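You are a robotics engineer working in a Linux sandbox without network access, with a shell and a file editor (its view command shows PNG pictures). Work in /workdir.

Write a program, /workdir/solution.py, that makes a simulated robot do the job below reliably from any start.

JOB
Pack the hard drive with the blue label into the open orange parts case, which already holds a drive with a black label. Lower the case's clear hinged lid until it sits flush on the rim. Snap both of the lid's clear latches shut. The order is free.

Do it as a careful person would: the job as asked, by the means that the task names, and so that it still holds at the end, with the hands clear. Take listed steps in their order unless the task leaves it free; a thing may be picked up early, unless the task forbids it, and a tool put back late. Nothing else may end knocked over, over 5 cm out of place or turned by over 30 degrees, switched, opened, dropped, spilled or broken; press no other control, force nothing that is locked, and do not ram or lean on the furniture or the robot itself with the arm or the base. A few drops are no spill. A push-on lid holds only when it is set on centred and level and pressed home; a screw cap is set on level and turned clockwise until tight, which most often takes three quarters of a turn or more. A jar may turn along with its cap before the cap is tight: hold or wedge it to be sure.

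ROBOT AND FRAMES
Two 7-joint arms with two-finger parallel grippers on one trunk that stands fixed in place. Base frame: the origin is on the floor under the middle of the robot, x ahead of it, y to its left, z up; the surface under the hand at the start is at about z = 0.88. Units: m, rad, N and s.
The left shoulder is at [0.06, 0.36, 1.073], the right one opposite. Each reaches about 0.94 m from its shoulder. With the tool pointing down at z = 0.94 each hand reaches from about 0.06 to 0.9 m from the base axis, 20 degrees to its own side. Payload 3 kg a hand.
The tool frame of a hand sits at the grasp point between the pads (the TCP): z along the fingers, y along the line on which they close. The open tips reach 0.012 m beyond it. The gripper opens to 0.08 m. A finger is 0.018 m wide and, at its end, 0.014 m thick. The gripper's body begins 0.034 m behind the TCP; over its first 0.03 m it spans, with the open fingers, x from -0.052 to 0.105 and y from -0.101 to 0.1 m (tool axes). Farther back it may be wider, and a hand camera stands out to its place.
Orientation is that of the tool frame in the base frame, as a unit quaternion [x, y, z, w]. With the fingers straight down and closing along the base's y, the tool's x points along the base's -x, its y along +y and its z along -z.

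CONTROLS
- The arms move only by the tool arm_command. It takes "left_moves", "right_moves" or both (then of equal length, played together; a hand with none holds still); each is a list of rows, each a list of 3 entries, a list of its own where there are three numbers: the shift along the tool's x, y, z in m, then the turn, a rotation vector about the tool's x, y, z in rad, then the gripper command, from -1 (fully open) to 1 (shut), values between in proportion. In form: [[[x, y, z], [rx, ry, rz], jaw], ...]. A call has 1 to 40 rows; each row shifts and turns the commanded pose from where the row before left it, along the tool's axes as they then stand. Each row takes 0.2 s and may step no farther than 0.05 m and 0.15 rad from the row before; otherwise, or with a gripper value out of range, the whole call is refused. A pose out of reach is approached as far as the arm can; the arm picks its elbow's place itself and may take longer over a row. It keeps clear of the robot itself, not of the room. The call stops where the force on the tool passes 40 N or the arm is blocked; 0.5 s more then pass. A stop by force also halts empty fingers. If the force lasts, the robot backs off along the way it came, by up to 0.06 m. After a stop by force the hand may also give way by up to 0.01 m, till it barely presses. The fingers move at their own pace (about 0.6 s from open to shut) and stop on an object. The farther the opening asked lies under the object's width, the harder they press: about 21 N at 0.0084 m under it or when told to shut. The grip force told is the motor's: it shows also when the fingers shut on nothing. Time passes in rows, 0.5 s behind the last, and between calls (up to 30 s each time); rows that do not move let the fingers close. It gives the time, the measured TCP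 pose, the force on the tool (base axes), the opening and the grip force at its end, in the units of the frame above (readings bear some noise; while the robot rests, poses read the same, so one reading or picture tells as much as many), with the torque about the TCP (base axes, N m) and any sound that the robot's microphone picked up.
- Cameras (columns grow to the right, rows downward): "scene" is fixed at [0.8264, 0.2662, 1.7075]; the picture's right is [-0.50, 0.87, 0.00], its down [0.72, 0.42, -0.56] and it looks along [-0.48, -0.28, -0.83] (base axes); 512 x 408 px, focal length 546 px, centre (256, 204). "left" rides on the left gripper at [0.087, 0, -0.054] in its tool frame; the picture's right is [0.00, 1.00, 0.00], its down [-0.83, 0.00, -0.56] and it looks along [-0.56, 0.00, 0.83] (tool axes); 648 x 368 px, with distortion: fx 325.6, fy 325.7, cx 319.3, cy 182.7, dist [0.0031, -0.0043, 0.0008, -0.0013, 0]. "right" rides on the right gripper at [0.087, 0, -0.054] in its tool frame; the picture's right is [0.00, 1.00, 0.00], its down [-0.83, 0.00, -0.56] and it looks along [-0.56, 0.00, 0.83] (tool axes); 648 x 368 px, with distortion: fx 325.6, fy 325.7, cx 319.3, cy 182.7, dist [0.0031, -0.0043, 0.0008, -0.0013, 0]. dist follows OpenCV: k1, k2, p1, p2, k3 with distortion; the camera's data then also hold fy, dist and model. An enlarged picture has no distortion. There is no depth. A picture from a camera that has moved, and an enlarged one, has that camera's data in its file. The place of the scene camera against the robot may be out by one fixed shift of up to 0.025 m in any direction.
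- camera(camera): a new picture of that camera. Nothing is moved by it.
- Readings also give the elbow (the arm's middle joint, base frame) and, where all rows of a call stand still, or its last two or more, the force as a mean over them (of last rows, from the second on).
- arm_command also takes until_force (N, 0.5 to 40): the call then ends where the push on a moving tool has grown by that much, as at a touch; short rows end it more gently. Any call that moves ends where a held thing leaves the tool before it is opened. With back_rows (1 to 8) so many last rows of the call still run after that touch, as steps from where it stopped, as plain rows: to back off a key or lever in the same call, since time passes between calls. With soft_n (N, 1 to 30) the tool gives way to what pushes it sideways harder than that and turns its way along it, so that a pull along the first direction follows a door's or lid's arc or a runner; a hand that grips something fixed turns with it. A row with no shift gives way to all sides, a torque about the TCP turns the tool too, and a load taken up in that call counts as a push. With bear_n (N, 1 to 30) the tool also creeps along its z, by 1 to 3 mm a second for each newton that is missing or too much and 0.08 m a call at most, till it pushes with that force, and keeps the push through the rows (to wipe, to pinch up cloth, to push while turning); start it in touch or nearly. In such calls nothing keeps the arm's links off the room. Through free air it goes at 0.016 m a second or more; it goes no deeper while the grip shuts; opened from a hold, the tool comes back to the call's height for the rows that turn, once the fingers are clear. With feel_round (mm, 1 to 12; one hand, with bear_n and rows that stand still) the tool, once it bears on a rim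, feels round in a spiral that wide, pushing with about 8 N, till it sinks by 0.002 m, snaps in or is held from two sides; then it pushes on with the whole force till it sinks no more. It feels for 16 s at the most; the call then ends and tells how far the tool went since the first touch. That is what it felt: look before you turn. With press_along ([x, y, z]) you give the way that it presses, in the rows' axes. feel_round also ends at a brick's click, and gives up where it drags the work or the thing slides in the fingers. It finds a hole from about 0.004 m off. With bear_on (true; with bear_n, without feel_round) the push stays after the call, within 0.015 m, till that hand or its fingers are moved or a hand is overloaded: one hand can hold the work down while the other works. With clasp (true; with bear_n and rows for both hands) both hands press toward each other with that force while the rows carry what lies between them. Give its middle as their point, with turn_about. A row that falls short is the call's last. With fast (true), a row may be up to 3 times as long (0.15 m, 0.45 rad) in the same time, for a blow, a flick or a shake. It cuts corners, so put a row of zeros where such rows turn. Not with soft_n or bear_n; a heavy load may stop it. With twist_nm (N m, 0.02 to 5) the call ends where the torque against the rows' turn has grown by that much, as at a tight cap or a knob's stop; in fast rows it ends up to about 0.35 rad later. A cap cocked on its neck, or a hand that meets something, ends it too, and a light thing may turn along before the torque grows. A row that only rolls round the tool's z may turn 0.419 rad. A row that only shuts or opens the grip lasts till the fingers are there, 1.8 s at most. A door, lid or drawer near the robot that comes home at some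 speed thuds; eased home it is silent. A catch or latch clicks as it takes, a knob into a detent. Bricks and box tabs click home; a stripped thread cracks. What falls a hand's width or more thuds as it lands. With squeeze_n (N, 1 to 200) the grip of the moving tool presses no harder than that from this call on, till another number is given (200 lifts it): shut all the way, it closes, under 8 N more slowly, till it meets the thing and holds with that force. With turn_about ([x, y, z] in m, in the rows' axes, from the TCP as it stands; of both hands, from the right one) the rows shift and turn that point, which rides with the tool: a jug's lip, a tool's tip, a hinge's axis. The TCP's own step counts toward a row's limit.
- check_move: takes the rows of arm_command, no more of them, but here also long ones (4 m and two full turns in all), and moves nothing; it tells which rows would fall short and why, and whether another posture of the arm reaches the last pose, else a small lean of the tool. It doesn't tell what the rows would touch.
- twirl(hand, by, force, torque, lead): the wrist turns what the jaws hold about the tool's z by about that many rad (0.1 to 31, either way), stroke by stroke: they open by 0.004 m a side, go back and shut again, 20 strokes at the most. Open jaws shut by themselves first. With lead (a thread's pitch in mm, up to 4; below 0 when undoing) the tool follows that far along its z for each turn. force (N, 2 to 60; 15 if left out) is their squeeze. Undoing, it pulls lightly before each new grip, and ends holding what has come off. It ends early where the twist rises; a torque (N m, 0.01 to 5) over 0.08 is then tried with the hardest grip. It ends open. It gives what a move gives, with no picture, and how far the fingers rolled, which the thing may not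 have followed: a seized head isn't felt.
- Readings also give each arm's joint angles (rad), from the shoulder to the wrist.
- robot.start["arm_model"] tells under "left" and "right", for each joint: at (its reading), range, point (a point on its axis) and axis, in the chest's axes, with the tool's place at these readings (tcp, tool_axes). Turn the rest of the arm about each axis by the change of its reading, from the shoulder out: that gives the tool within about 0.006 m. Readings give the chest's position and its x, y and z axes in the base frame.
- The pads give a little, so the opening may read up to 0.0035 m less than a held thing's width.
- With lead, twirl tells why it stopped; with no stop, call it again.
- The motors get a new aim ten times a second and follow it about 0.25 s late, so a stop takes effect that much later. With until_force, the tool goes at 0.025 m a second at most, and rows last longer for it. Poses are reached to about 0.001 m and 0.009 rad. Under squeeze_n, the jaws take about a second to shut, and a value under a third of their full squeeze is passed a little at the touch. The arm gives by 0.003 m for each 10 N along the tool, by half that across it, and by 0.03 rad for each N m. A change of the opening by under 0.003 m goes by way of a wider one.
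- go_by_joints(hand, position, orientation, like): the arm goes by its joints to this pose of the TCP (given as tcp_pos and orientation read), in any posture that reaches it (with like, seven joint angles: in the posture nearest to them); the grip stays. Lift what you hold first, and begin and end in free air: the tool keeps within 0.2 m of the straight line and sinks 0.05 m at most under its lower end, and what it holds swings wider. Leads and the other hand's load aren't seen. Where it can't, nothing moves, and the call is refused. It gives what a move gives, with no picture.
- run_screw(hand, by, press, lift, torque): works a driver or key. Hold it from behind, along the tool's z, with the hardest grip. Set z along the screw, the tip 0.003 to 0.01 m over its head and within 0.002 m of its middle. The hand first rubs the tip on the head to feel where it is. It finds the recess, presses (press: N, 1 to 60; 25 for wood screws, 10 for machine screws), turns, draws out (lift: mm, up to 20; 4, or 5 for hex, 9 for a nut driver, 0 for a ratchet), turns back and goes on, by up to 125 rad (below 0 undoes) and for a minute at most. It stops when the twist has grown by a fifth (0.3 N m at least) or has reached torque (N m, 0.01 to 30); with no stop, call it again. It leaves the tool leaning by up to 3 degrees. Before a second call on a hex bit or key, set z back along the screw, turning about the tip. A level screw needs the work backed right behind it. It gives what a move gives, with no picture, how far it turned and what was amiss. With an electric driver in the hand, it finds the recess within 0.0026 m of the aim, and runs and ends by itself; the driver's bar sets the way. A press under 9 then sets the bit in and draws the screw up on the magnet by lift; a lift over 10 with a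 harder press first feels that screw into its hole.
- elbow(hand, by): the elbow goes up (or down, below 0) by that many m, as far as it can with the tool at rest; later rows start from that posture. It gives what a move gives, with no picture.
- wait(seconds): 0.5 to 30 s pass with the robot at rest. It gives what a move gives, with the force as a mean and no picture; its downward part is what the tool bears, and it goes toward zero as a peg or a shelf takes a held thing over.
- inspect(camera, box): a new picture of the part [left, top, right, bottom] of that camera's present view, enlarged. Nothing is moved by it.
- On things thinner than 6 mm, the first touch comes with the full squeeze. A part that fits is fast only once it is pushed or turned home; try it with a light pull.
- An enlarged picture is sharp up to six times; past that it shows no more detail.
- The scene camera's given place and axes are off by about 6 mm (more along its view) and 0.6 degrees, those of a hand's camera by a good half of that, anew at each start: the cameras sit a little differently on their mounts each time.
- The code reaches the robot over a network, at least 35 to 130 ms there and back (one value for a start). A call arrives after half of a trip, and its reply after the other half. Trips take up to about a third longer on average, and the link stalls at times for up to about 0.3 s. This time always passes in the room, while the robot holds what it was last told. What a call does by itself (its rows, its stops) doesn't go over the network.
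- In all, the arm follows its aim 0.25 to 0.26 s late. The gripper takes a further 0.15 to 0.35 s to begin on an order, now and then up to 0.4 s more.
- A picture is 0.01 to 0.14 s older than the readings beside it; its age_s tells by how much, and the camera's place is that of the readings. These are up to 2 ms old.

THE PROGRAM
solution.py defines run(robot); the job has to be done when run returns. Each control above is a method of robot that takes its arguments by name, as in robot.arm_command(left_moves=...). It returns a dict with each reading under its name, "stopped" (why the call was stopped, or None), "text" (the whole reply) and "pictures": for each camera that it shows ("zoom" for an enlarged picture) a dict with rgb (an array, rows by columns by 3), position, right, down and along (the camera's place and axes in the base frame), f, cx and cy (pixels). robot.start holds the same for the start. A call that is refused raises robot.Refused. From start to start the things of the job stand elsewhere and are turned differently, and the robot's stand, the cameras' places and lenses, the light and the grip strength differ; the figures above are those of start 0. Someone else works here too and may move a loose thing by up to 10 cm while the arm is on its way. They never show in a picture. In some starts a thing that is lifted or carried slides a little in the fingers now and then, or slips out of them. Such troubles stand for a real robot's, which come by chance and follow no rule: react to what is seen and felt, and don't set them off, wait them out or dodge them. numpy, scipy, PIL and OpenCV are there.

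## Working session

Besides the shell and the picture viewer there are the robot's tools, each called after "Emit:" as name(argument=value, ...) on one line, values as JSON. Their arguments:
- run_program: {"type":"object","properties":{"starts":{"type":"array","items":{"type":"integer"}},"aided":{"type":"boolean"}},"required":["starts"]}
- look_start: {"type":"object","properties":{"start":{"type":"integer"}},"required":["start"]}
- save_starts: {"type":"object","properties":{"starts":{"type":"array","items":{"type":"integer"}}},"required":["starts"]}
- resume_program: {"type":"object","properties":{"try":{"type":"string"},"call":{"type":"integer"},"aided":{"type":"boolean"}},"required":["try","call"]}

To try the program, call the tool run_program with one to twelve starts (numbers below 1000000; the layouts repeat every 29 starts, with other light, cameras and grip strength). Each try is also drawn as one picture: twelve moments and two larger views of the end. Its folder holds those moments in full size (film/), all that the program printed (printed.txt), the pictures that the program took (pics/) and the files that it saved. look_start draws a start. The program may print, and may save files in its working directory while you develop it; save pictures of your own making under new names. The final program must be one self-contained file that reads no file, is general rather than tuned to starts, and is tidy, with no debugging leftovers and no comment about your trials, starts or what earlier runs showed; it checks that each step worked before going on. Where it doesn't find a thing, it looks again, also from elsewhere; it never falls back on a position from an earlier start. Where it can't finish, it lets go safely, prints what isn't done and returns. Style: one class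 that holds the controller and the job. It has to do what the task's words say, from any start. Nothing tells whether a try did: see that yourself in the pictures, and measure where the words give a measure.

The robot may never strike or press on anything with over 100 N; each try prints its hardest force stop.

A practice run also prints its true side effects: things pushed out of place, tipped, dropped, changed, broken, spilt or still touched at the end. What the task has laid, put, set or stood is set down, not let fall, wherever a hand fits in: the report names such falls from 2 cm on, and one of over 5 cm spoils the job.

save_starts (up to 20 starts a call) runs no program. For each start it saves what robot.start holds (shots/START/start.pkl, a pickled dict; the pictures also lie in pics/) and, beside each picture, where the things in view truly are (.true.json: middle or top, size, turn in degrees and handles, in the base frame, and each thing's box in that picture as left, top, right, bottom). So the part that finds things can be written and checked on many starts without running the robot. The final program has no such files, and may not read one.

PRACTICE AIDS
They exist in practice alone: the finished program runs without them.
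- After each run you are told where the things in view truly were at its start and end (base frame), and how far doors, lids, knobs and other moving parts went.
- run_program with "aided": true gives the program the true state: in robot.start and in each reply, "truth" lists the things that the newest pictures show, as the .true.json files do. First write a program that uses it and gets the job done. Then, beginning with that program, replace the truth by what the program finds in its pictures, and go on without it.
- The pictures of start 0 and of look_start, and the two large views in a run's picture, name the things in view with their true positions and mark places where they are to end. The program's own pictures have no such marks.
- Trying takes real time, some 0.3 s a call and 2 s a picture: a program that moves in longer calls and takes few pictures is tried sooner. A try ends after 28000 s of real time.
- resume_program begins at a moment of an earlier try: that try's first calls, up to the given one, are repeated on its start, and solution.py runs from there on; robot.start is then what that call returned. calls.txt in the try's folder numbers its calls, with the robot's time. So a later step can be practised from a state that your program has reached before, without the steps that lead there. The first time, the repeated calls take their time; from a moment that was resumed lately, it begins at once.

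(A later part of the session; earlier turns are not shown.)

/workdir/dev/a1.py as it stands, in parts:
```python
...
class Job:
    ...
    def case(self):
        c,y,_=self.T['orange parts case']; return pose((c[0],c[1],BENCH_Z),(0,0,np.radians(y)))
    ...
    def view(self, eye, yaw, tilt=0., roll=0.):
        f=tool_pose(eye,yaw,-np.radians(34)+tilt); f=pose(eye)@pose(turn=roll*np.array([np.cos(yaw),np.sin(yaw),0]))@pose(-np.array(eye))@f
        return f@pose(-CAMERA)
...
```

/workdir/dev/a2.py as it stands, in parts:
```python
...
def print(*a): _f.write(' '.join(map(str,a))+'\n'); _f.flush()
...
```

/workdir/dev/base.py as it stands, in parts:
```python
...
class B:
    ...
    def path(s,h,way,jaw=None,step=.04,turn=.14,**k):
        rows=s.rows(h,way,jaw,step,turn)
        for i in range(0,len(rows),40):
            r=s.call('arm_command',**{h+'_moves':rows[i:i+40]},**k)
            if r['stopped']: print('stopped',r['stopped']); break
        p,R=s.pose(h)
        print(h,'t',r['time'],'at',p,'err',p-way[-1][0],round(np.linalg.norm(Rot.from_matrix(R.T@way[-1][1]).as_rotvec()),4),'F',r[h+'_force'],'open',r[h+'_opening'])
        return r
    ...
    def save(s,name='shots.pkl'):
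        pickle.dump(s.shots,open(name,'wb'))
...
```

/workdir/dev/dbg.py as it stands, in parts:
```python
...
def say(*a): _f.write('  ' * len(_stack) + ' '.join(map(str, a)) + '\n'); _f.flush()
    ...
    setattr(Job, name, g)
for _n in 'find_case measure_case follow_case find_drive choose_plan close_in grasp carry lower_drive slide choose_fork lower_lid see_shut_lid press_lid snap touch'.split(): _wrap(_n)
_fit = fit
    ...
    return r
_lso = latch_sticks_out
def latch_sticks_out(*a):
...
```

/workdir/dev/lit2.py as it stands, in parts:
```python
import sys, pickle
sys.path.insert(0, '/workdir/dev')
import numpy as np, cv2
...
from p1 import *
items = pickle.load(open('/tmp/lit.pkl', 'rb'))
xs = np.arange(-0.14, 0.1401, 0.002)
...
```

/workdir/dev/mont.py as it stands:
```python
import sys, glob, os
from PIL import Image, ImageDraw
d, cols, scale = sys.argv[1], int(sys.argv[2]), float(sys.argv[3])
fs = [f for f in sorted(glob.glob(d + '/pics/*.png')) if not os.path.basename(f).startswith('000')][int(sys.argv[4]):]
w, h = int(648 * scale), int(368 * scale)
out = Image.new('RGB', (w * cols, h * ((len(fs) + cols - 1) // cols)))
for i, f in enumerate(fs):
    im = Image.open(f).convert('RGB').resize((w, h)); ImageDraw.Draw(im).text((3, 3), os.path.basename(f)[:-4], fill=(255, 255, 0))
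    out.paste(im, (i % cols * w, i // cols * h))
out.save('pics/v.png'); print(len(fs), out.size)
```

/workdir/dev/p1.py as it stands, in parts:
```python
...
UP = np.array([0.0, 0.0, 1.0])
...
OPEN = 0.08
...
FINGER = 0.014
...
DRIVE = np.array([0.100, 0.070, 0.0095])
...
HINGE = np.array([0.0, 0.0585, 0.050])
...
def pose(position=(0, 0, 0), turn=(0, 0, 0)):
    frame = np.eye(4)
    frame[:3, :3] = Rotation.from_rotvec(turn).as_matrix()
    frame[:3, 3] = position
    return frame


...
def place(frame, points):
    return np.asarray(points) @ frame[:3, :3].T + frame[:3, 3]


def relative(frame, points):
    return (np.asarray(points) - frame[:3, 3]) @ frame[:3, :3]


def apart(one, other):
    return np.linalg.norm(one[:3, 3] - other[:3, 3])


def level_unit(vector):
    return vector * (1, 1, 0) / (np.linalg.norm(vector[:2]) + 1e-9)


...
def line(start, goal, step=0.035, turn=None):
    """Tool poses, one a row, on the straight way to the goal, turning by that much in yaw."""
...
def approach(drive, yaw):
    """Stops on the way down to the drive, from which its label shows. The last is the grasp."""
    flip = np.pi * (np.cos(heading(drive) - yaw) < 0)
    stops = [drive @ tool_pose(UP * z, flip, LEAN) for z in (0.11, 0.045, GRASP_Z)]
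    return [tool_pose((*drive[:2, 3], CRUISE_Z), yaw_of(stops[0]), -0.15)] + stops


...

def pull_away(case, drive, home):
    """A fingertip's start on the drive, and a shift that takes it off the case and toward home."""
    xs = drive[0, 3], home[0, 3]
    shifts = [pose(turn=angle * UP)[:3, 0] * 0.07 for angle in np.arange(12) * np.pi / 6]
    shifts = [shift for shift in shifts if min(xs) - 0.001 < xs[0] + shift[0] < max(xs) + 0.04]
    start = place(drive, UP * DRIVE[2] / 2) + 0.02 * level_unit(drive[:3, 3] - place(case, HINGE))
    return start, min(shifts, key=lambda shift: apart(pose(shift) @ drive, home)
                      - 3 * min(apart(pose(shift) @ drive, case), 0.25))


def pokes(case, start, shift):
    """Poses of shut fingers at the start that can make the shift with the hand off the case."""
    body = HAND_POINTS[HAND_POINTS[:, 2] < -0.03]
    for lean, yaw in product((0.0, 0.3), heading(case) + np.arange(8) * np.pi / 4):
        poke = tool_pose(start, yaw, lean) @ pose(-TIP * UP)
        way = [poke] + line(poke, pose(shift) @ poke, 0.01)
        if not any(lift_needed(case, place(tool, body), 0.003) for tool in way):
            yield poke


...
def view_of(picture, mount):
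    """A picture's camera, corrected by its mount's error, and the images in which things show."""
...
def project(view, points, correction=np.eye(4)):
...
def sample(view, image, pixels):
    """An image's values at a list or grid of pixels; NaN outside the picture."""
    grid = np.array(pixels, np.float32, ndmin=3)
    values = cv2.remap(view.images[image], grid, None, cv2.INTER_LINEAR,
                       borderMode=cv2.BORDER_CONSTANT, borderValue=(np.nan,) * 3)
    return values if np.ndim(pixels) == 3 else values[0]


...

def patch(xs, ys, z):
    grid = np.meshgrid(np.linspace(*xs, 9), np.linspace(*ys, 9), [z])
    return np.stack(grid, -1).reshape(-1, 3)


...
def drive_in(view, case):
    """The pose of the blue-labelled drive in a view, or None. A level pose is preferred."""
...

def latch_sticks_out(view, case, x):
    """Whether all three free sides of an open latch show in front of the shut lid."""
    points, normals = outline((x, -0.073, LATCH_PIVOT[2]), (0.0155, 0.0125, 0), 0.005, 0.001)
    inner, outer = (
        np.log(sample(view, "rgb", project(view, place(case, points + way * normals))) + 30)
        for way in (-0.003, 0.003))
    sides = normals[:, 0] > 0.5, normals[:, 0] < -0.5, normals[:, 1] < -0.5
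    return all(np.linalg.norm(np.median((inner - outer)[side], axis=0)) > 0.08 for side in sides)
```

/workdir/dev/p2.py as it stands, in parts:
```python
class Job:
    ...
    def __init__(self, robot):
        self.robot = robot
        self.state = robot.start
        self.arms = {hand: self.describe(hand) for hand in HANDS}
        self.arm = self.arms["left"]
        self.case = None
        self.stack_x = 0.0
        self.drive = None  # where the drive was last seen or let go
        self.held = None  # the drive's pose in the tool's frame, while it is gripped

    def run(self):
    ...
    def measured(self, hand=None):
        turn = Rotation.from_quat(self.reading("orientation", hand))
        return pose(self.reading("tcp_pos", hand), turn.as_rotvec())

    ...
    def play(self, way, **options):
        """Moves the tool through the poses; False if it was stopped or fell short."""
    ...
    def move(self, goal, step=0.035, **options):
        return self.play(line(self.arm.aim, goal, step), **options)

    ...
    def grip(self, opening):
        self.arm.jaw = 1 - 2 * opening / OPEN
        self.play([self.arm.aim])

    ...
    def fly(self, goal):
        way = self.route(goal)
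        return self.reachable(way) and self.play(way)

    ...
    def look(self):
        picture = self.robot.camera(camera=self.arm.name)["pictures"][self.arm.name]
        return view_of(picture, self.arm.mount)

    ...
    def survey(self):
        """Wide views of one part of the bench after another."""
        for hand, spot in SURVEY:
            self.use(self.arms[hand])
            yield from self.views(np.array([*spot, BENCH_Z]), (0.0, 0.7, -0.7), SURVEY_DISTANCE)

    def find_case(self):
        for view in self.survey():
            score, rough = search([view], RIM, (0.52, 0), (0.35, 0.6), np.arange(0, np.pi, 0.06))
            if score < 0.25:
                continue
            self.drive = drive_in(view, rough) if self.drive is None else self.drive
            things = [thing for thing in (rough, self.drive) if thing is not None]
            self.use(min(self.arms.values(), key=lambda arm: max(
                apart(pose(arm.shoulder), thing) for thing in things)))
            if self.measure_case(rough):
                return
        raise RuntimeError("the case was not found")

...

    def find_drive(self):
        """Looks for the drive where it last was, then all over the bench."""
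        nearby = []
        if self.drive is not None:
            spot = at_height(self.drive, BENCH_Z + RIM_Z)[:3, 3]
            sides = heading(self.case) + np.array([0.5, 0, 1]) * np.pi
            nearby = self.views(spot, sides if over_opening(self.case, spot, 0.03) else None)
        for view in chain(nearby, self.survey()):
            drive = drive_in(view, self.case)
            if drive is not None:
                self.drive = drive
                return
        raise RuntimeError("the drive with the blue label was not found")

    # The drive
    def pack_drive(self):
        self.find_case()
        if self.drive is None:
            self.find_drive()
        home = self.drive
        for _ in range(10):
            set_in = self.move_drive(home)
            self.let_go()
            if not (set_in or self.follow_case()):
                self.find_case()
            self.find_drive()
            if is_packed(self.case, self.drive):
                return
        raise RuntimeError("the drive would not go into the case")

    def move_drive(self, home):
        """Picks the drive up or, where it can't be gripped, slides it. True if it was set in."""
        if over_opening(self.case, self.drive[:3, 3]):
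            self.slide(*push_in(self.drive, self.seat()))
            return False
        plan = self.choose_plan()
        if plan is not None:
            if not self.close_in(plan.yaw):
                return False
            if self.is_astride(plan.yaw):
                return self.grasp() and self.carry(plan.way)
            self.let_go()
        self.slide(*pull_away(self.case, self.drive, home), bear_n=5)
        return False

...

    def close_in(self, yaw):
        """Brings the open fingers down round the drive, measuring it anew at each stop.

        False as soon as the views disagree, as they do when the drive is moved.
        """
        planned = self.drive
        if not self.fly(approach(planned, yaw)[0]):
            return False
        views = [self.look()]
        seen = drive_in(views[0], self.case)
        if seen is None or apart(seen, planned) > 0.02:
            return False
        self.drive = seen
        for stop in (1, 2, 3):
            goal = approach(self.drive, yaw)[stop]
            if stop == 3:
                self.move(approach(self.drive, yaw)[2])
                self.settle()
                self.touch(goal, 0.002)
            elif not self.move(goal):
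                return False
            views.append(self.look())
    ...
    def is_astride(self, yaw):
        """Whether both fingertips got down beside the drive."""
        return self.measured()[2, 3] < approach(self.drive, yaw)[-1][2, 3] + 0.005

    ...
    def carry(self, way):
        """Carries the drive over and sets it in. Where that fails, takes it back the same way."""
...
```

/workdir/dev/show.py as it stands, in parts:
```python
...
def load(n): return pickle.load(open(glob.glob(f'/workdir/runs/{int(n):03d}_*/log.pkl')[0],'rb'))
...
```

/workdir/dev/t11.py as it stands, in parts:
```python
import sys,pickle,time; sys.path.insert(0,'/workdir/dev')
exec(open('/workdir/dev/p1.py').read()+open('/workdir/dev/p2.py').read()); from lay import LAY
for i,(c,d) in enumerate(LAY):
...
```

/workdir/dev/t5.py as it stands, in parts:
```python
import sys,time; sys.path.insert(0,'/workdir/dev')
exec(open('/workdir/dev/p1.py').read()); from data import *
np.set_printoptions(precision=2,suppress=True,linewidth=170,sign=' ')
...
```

View /workdir/pics/v.png

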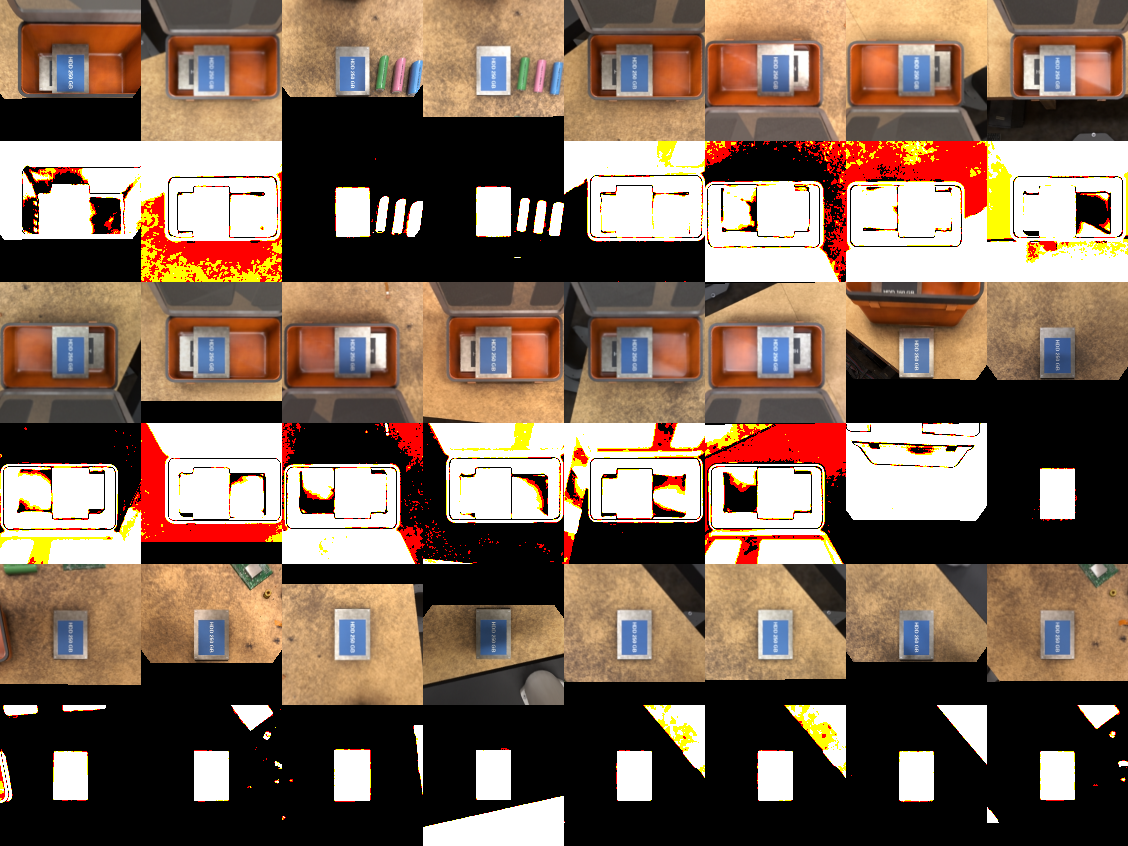

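```bash
cd /workdir && cp dev/p1.py dev/p1_v29.py && cp dev/p2.py dev/p2_v29.py && python - <<'EOF'
def sub(path, pairs):
    s = open(path).read()
    for a, b in pairs:
        assert s.count(a) == 1, (path, a, s.count(a))
        s = s.replace(a, b)
    open(path, 'w').write(s)

old_pull = open('dev/p1.py').read()
old_pull = old_pull[old_pull.index('def pull_away'):old_pull.index('def pokes')]
sub('dev/p1.py', [
(old_pull, '''def pull_away(view, case, drive, home):
    """A fingertip's start on the drive, and a shift that takes it to where the bench is bare,
    off the case and toward home."""
    around = patch((-0.065, 0.065), (-0.065, 0.065), DRIVE[2], 27)

    def cost(shift):
        moved = pose(shift) @ drive
        return (5 * litter(view, drive, place(moved, around)) + apart(moved, home)
                - 3 * min(apart(moved, case), 0.25))

    xs = drive[0, 3], home[0, 3], case[0, 3]
    shifts = [pose(turn=angle * UP)[:3, 0] * 0.07 for angle in np.arange(12) * np.pi / 6]
    shift = min((s for s in shifts if min(xs) - 0.001 < xs[0] + s[0] < max(xs[:2]) + 0.04), key=cost)
    lead = drive[:3, 3] - place(case, HINGE) if apart(drive, case) < 0.2 else shift
    return place(drive, UP * DRIVE[2] / 2) + 0.02 * level_unit(lead), shift


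'''),
('''def patch(xs, ys, z):
    grid = np.meshgrid(np.linspace(*xs, 9), np.linspace(*ys, 9), [z])
''', '''def patch(xs, ys, z, count=9):
    grid = np.meshgrid(np.linspace(*xs, count), np.linspace(*ys, count), [z])
'''),
('''def latch_sticks_out(view, case, x):
''', '''def litter(view, drive, points):
    """The share of the points at which the view shows neither the drive nor the bench's tint."""
    def tint(colours):
        logs = np.log(colours + 15)
        return logs - logs.mean(-1, keepdims=True)

    wood = view.images["rgb"][(view.images["warmth"] > 0.05) & (view.images["orange"] < 0.5)]
    off = tint(sample(view, "rgb", project(view, points))) - np.median(tint(wood), axis=0)
    own = (abs(relative(drive, points))[:, :2] < DRIVE[:2] / 2 + 0.004).all(1)
    return 1 - (own | (np.linalg.norm(off, axis=1) < 0.14)).mean()


def has_room(view, drive):
    """Whether the bench is bare where the fingers come down beside the drive."""
    landing = patch((-0.015, 0.015), (OPEN / 2, OPEN / 2 + FINGER + 0.008), DRIVE[2], 15)
    return all(litter(view, drive, place(drive, landing * (1, side, 1))) < 0.08 for side in (1, -1))


def latch_sticks_out(view, case, x):
'''),
])
sub('dev/p2.py', [
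('''        self.held = None  # the drive's pose in the tool's frame, while it is gripped
''', '''        self.sighting = None  # the view in which it was last seen
        self.held = None  # the drive's pose in the tool's frame, while it is gripped
'''),
('''            self.drive = drive_in(view, rough) if self.drive is None else self.drive
''', '''            if self.drive is None:
                self.spot_drive(view, rough)
'''),
('''    def find_drive(self):
''', '''    def spot_drive(self, view, case):
        drive = drive_in(view, case)
        if drive is not None:
            self.drive, self.sighting = drive, view
        return drive is not None

    def find_drive(self):
'''),
('''        for view in chain(nearby, self.survey()):
            drive = drive_in(view, self.case)
            if drive is not None:
                self.drive = drive
                return
        raise RuntimeError("the drive with the blue label was not found")
''', '''        if not any(self.spot_drive(view, self.case) for view in chain(nearby, self.survey())):
            raise RuntimeError("the drive with the blue label was not found")
'''),
('''        if plan is not None:
            if not self.close_in(plan.yaw):
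                return False
            if self.is_astride(plan.yaw):
''', '''        if plan is not None and not self.hover(plan):
            return False
        if plan is not None and has_room(self.sighting, self.drive):
            if not self.close_in(plan.yaw):
                return False
            if self.is_astride(plan.yaw):
'''),
('''pull_away(self.case, self.drive, home)''', '''pull_away(self.sighting, self.case, self.drive, home)'''),
('''    def close_in(self, yaw):
''', '''    def hover(self, plan):
        """Looks at the drive from right above; False if it no longer lies as the plan has it."""
        planned = self.drive
        return (self.fly(plan.start) and self.spot_drive(self.look(), self.case)
                and apart(self.drive, planned) < 0.02)

    def close_in(self, yaw):
'''),
('''        planned = self.drive
        if not self.fly(approach(planned, yaw)[0]):
            return False
        views = [self.look()]
        seen = drive_in(views[0], self.case)
        if seen is None or apart(seen, planned) > 0.02:
            return False
        self.drive = seen
        for stop''', '''        views = [self.sighting]
        for stop'''),
])
sub('dev/dbg.py', [("choose_plan close_in grasp", "choose_plan hover close_in grasp"),
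("_lso = latch_sticks_out", '''_hr = has_room
def has_room(*a):
    r = _hr(*a); say('< room', r); return r
_pa = pull_away
def pull_away(*a):
    r = _pa(*a); say('pull', r); return r
_lso = latch_sticks_out''')])
EOF
awk 'length > 100 {print FILENAME": "FNR": "length}' dev/p1.py dev/p2.py
cat > dev/lit3.py <<'EOF'
import sys, pickle, time
sys.path.insert(0, '/workdir/dev')
from p1 import *
items = pickle.load(open('/tmp/lit.pkl', 'rb'))
landing = patch((-0.015, 0.015), (OPEN / 2, OPEN / 2 + FINGER + 0.008), DRIVE[2], 15)
rows = []
for tag, h, pic, d in items:
    if not 0.25 < h < 0.335: continue
    v = view_of(pic, np.eye(4))
    rows.append((max(litter(v, d, place(d, landing * (1, s, 1))) for s in (1, -1)), tag, h))
    if '1039:046' in tag:
        t = time.time(); case = pose((0.474, 0.075, 0.88), UP * np.radians(-96))
        print(d[:3, 3], pull_away(v, case, d, pose((0.46, -0.122, 0.88))), pull_away(v, case, d, d), time.time() - t)
rows.sort(reverse=True); print(len(rows))
for r in rows[:10]: print('%.3f %s %.2f' % r)
EOF
python dev/lit3.py
```

```text
dev/p1.py: 289: 101
[ 0.52304978 -0.18148841  0.87975855] (array([ 0.50572927, -0.19148841,  0.88450855]), array([-0.06062178, -0.035     ,  0.        ])) (array([ 0.51304978, -0.1641679 ,  0.88450855]), array([-0.035     ,  0.06062178,  0.        ])) 0.15510201454162598
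116
1.000 023_start41:13 0.30
1.000 023_start40:11 0.31
1.000 022_start40:50 0.30
1.000 022_start40:45 0.31
1.000 022_start40:40 0.30
1.000 022_start40:35 0.30
1.000 022_start40:30 0.31
1.000 022_start40:25 0.31
1.000 022_start40:20 0.31
1.000 022_start40:15 0.31
```

```bash
cd /workdir && python - <<'EOF'
s = open('dev/p1.py').read()
a = '''    shift = min((s for s in shifts if min(xs) - 0.001 < xs[0] + s[0] < max(xs[:2]) + 0.04), key=cost)
'''
b = '''    shifts = [shift for shift in shifts if min(xs) - 0.001 < xs[0] + shift[0] < max(xs[:2]) + 0.04]
    shift = min(shifts, key=cost)
'''
assert a in s; open('dev/p1.py', 'w').write(s.replace(a, b))
EOF
cat >> dev/lit3.py <<'EOF'
print([('%.2f' % r[0], r[1]) for r in rows if r[0] > 0 and not r[1].startswith('022_start40')])
from PIL import Image
tags = [r[1] for r in rows if r[0] > 0.02 and (not r[1].startswith('022_start40') or r[1].endswith(':15'))][:8]
ims = [cv2.resize(np.uint8(p['rgb']), (324, 184)) for t in tags for tag, h, p, d in items if tag == t]
ims += [ims[0] * 0] * (8 - len(ims)); print(tags)
Image.fromarray(np.vstack([np.hstack(ims[:4]), np.hstack(ims[4:8])])).save('pics/v.png')
EOF
python dev/lit3.py | tail -2; awk 'length > 100 {print FILENAME": "FNR": "length}' dev/p1.py dev/p2.py; sed -n '/^def _hook/,/^def run/p' runs/024_start31/solution.py | tail -n +1 | head -40
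```

```text
[('1.00', '023_start41:13'), ('1.00', '023_start40:11'), ('0.52', '021_start32:5'), ('0.51', '045_start1039:046'), ('0.04', '044_start1033:028'), ('0.04', '030_start76:5'), ('0.03', '021_start47:5'), ('0.02', '029_start34:5'), ('0.02', '025_start34:5'), ('0.02', '024_start34:5'), ('0.02', '023_start34:5'), ('0.02', '022_start34:5'), ('0.00', '024_start49:11')]
['023_start41:13', '023_start40:11', '022_start40:15', '021_start32:5', '045_start1039:046', '044_start1033:028', '030_start76:5', '021_start47:5']
def _hook(job): pass
def run(robot):
def _hook(job):
    used = set()
    def layout(): return int(np.argmin([np.hypot(c[0] - job.case[0, 3], c[1] - job.case[1, 3]) + abs(wrap(c[2] - heading(job.case))) for c, d in LAY]))
    carry, lower_lid, snap = job.carry, job.lower_lid, job.snap
    def my_carry(way):
        sc = SCENARIO.get(layout())
        if not isinstance(sc, float) or 'drop' in used: return carry(way)
        used.add('drop')
        fine = [t for a, b in zip(way, way[1:]) for t in line(a, b, .005)]
        d = np.array([(abs(relative(job.case, (t @ job.held)[:3, 3]))[:2] - (.105, .062)).max() for t in fine])
        k = int(np.argmax(d < sc)) if (d < sc).any() else len(fine) - 1
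        job.move(way[0]); job.play(fine[:k][::-3][::-1] + [fine[k]])
        say('DROP at', relative(job.case, (job.measured() @ job.held)[:3, 3])); job.grip(.08); return False
    def my_lid(degrees, x, side):
        if SCENARIO.get(layout()) != 'lid' or 'lid' in used: return lower_lid(degrees, x, side)
        used.add('lid'); play = job.play; n = [0]
        def failing(way, **o):
            if len(way) == 17 and not n[0] and 'until_force' not in o: n[0] = 1; play(way[:11]); say('SPOIL lid'); return False
            return play(way, **o)
        job.play = failing; lower_lid(degrees, x, side); job.play = play
    def my_snap(x):
        if SCENARIO.get(layout()) != 'lid' or 'snap' in used: return snap(x)
        used.add('snap'); say('SPOIL snap'); return False
    job.carry, job.lower_lid, job.snap = my_carry, my_lid, my_snap
```

View /workdir/pics/v.png

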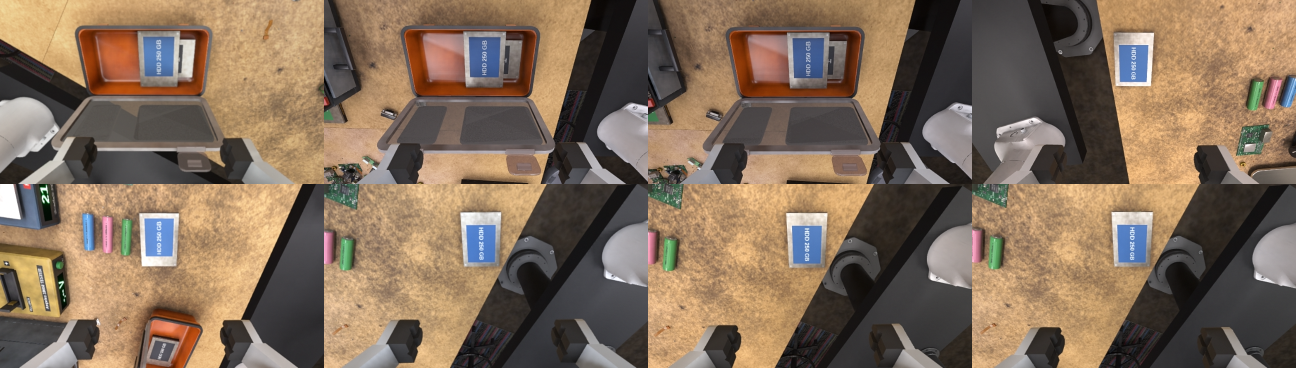

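```bash
cd /workdir && python - <<'EOF'
s = open('dev/p1.py').read()
a = s[s.index('def litter'):s.index('def latch_sticks_out')]
b = '''def litter(view, drive, points, dimmest=0.0):
    """The share of the points at which the view shows neither the drive nor the bench's tint.

    What is less than that many times as bright as the bench doesn't count.
    """
    def tint(colours):
        logs = np.log(colours + 15)
        return logs - logs.mean(-1, keepdims=True)

    wood = view.images["rgb"][(view.images["warmth"] > 0.05) & (view.images["orange"] < 0.5)]
    colours = sample(view, "rgb", project(view, points))
    bare = np.linalg.norm(tint(colours) - np.median(tint(wood), axis=0), axis=1) < 0.14
    dim = colours.max(1) < dimmest * np.median(wood[:, 0])
    own = (abs(relative(drive, points))[:, :2] < DRIVE[:2] / 2 + 0.004).all(1)
    return 1 - (bare | dim | own).mean()


def has_room(view, drive):
    """Whether only the bench, or the dark floor beyond it, shows where the fingers come down."""
    landing = patch((-0.015, 0.015), (OPEN / 2, OPEN / 2 + FINGER + 0.008), DRIVE[2], 15)
    return all(litter(view, drive, place(drive, landing * (1, side, 1)), 0.4) < 0.08
               for side in (1, -1))


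'''
open('dev/p1.py', 'w').write(s.replace(a, b))
EOF
cat > dev/lit4.py <<'EOF'
import sys, pickle
sys.path.insert(0, '/workdir/dev')
from p1 import *
from PIL import Image
items = [i for i in pickle.load(open('/tmp/lit.pkl', 'rb')) if 0.25 < i[1] < 0.335 and not i[0].startswith(('022_start40', '023_start4'))]
landing = patch((-0.015, 0.015), (OPEN / 2, OPEN / 2 + FINGER + 0.008), DRIVE[2], 15)
rows = []; tiles = []
for n, (tag, h, pic, d) in enumerate(items):
    v = view_of(pic, np.eye(4))
    rows.append(('%.2f' % max(litter(v, d, place(d, landing * (1, s, 1)), 0.4) for s in (1, -1)), tag))
    if tag in ('021_start32:5', '045_start1039:046', '030_start76:5') or n % 21 == 3:
        rgb = v.images['rgb']; wood = rgb[(v.images['warmth'] > 0.05) & (v.images['orange'] < 0.5)]
        t = lambda c: np.log(c + 15) - np.log(c + 15).mean(-1, keepdims=True)
        odd = np.linalg.norm(t(rgb) - np.median(t(wood), 0), axis=2) > 0.14; dim = rgb.max(2) < 0.4 * np.median(wood[:, 0])
        m = np.dstack([odd & ~dim, odd & ~dim, odd]) * np.uint8(255)
        tiles.append(np.vstack([cv2.resize(x, (324, 184), interpolation=cv2.INTER_AREA) for x in (np.uint8(rgb), m)]))
print(len(rows), sorted(rows, reverse=True)[:5])
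tiles = (tiles + [tiles[0] * 0] * 8)[:8]
Image.fromarray(np.vstack([np.hstack(tiles[:4]), np.hstack(tiles[4:])])).save('pics/v.png')
EOF
python dev/lit4.py
```

```text
102 [('0.51', '045_start1039:046'), ('0.04', '044_start1033:028'), ('0.04', '030_start76:5'), ('0.03', '021_start47:5'), ('0.00', '045_start1043:050')]
```

View /workdir/pics/v.png

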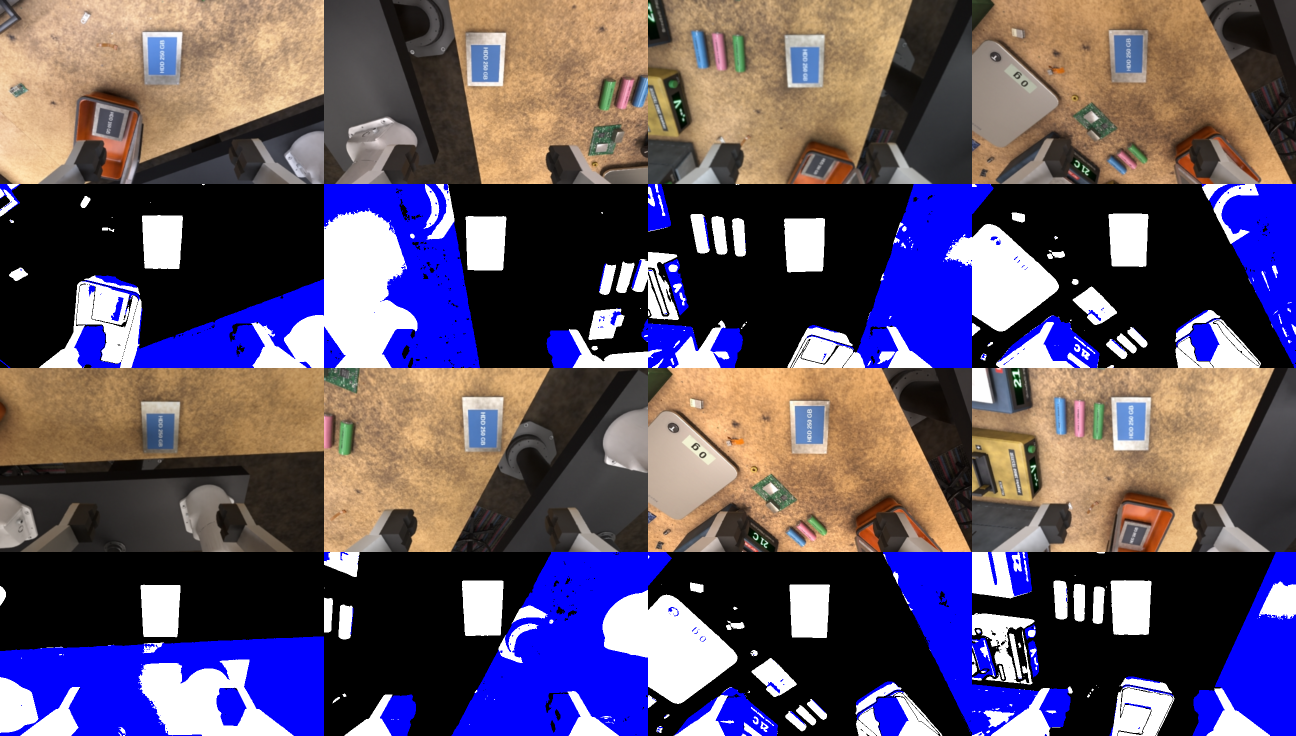

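```bash
cd /workdir && cat dev/p1.py dev/p2.py dev/dbg.py > solution.py && awk 'length > 100 {print FILENAME": "FNR": "length}' dev/p1.py dev/p2.py; sed -n '/def move_drive/,/def seat/p' dev/p2.py
```

```text
    def move_drive(self, home):
        """Picks the drive up or, where it can't be gripped, slides it. True if it was set in."""
        if over_opening(self.case, self.drive[:3, 3]):
            self.slide(*push_in(self.drive, self.seat()))
            return False
        plan = self.choose_plan()
        if plan is not None and not self.hover(plan):
            return False
        if plan is not None and has_room(self.sighting, self.drive):
            if not self.close_in(plan.yaw):
                return False
            if self.is_astride(plan.yaw):
                return self.grasp() and self.carry(plan.way)
            self.let_go()
        self.slide(*pull_away(self.sighting, self.case, self.drive, home), bear_n=5)
        return False

    def seat(self):
```

Emit:
resume_program(try="045_start1039", call=25)

```text
start 1039: the program ran to its end; ended at 181 s after 109 calls; force stops 0; side effects: none; picture: runs/046_start1039/film.png
truly, at the start (base frame, m): hard drive middle [0.46, -0.122, 0.885], turned -82.0 degrees; orange parts case top [0.474, 0.075, 0.883], turned -96.0 degrees; parts case lid middle [0.535, 0.068, 0.988], turned to 92.0 degrees (shut 0.0, open 92.0); left case latch middle [0.543, 0.128, 1.064], turned to 80.0 degrees (shut 0.0, open 80.0); right case latch middle [0.53, 0.007, 1.064], turned to 80.0 degrees (shut 0.0, open 80.0); lithium cell middle [0.585, -0.18, 0.889], turned -90.0 degrees; lithium cell middle [0.619, -0.18, 0.889], turned -90.0 degrees; lithium cell middle [0.653, -0.18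, 0.889], turned -90.0 degrees; test button middle [0.701, -0.116, 0.909], slid to -0.0 (shut 0.0, open 0.003); router board middle [0.61, -0.31, 0.887], turned -90.0 degrees; disk eraser switch middle [0.707, 0.206, 0.974], turned to -22.0 degrees (shut -22.0, open 22.0); preheater dial middle [0.694, -0.326, 0.91], turned to 0.0 degrees (shut 0.0, open 120.0); cell tester spring contact middle [0.78, -0.037, 0.944], slid to -0.0 (shut 0.0, open 0.011); erase button middle [0.711, 0.076, 0.977], slid to -0.0 (shut 0.0, open 0.003); flex offcut middle [0.589, 0.03, 0.888], turned 44.0 degrees; choke coil middle [0.6, -0.385, 0.883], turned 86.0 degrees
truly, at the end (base frame, m): hard drive middle [0.477, 0.095, 0.898], turned 173.0 degrees; parts case lid middle [0.475, 0.075, 0.932], turned to -0.0 degrees (shut 0.0, open 92.0); left case latch middle [0.42, 0.142, 0.917], turned to -0.0 degrees (shut 0.0, open 80.0); right case latch middle [0.406, 0.02, 0.917], turned to -0.0 degrees (shut 0.0, open 80.0); parts case middle [0.473, 0.075, 0.903], turned -97.0 degrees; hard drive middle [0.479, 0.11, 0.889], turned -97.0 degrees; flex offcut middle [0.589, 0.03, 0.888], turned 44.0 degrees; erase button middle [0.711, 0.076, 0.977], slid to -0.0 (shut 0.0, open 0.003); screwdriver tray middle [0.432, 0.559, 0.9], turned -93.0 degrees; precision screwdriver middle [0.431, 0.547, 0.891], turned -93.0 degrees; precision screwdriver middle [0.433, 0.573, 0.891], turned -93.0 degrees; precision screwdriver middle [0.43, 0.521, 0.891], turned -93.0 degrees; steel bracket middle [0.645, 0.039, 0.884], turned 111.0 degrees; disk eraser switch middle [0.707, 0.206, 0.974], turned to -22.0 degrees (shut -22.0, open 22.0); plastic offcut middle [0.527, 0.601, 0.922], turned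 -145.0 degrees; board fragment middle [0.6, 0.25, 0.884], turned -90.0 degrees
truly, parts that move: parts case lid turns from 0 (shut) to 92 (open) degrees: 92 at the start, -0 to 92 on the way, -0 at the end; left case latch turns from 0 (shut) to 80 (open) degrees: 80 at the start, -0 to 80 on the way, -0 at the end; right case latch turns from 0 (shut) to 80 (open) degrees: 80 at the start, -0 to 80 on the way, -0 at the end; test button slides from 0 (shut) to 3 (open) mm: -0 at the start, -0 to -0 on the way, -0 at the end; disk eraser switch turns from -22 (shut) to 22 (open) degrees: -22 at the start, -22 to -22 on the way, -22 at the end; preheater dial turns from 0 (shut) to 120 (open) degrees: 0 at the start, 0 to 0 on the way, 0 at the end; cell tester spring contact slides from 0 (shut) to 11 (open) mm: -0 at the start, -0 to -0 on the way, -0 at the end; erase button slides from 0 (shut) to 3 (open) mm: -0 at the start, -0 to -0 on the way, -0 at the end
The drive is packed, the lid is flush and both latches are shut.
```

```bash
cd /workdir && d=$(ls -d runs/*_start1039 | tail -1) && grep -E "room|pull|slide|hover|< close_in|< find_drive|< carry|X |END|Error" $d/log.txt | sed 's/q \[[^]]*\]//; s/^ *//' | cut -c1-150; python dev/mont.py $d 6 0.34 5
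```

```text
> hover plan right yaw 1.70 cost 1.00 strain 0.36 top 0.072 n 25 t=51.2 r
< hover True 
< room False
pull (array([ 0.514, -0.162,  0.885]), array([-0.035,  0.061,  0.   ]))
> slide [ 0.514 -0.162  0.885] [-0.035  0.061  0.   ] t=56.9 r
< slide None 
< find_drive None  drive [0.508 -0.149 -0.0000 -83 t0]
> hover plan right yaw 1.69 cost 1.00 strain 0.34 top 0.072 n 25 t=86.3 r
< hover True 
< room True
< close_in True  drive [0.509 -0.149 -0.0007 -83 t0]
< carry True 
< find_drive None  drive [0.475 0.096 0.0134 174 t0]
X arm_command 165.6  [] click
X arm_command 173.4  [] click
END 181.1 cpu 5.3 pics 17
13 (1320, 375)
```

View /workdir/pics/v.png

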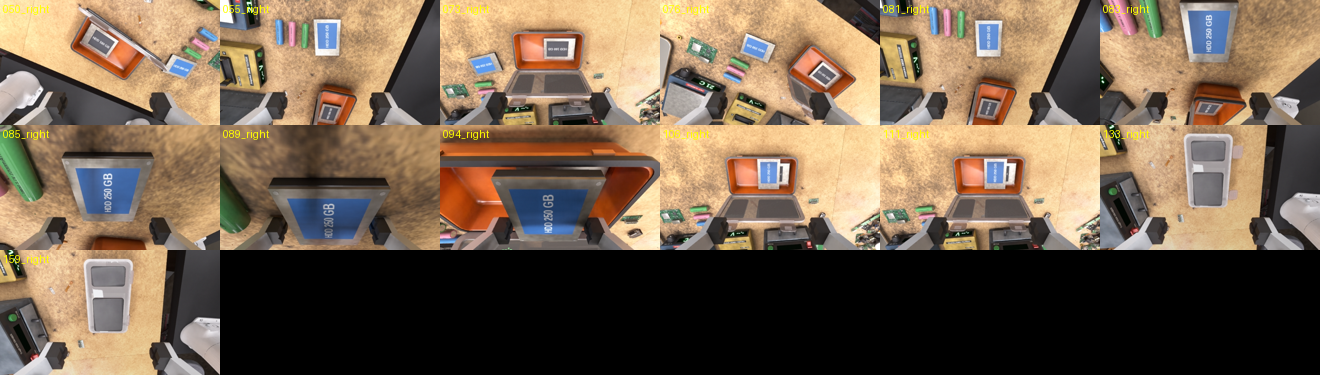

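```bash
cd /workdir && cat > dev/hook_drop.py <<'EOF'
def _hook(job):
    used = set(); carry = job.carry
    def my_carry(way):
        if used: return carry(way)
        used.add(1)
        fine = [t for a, b in zip(way, way[1:]) for t in line(a, b, .005)]
        d = np.array([(abs(relative(job.case, (t @ job.held)[:3, 3]))[:2] - (.105, .062)).max() for t in fine])
        k = int(np.argmax(d < 0.045))
        job.move(way[0]); job.play(fine[:k][::-3][::-1] + [fine[k]])
        say('DROP at', relative(job.case, (job.measured() @ job.held)[:3, 3])); job.grip(.08); return False
    job.carry = my_carry
EOF
cat dev/p1.py dev/p2.py dev/dbg.py dev/hook_drop.py > solution.py
```

```text
(no output)
```

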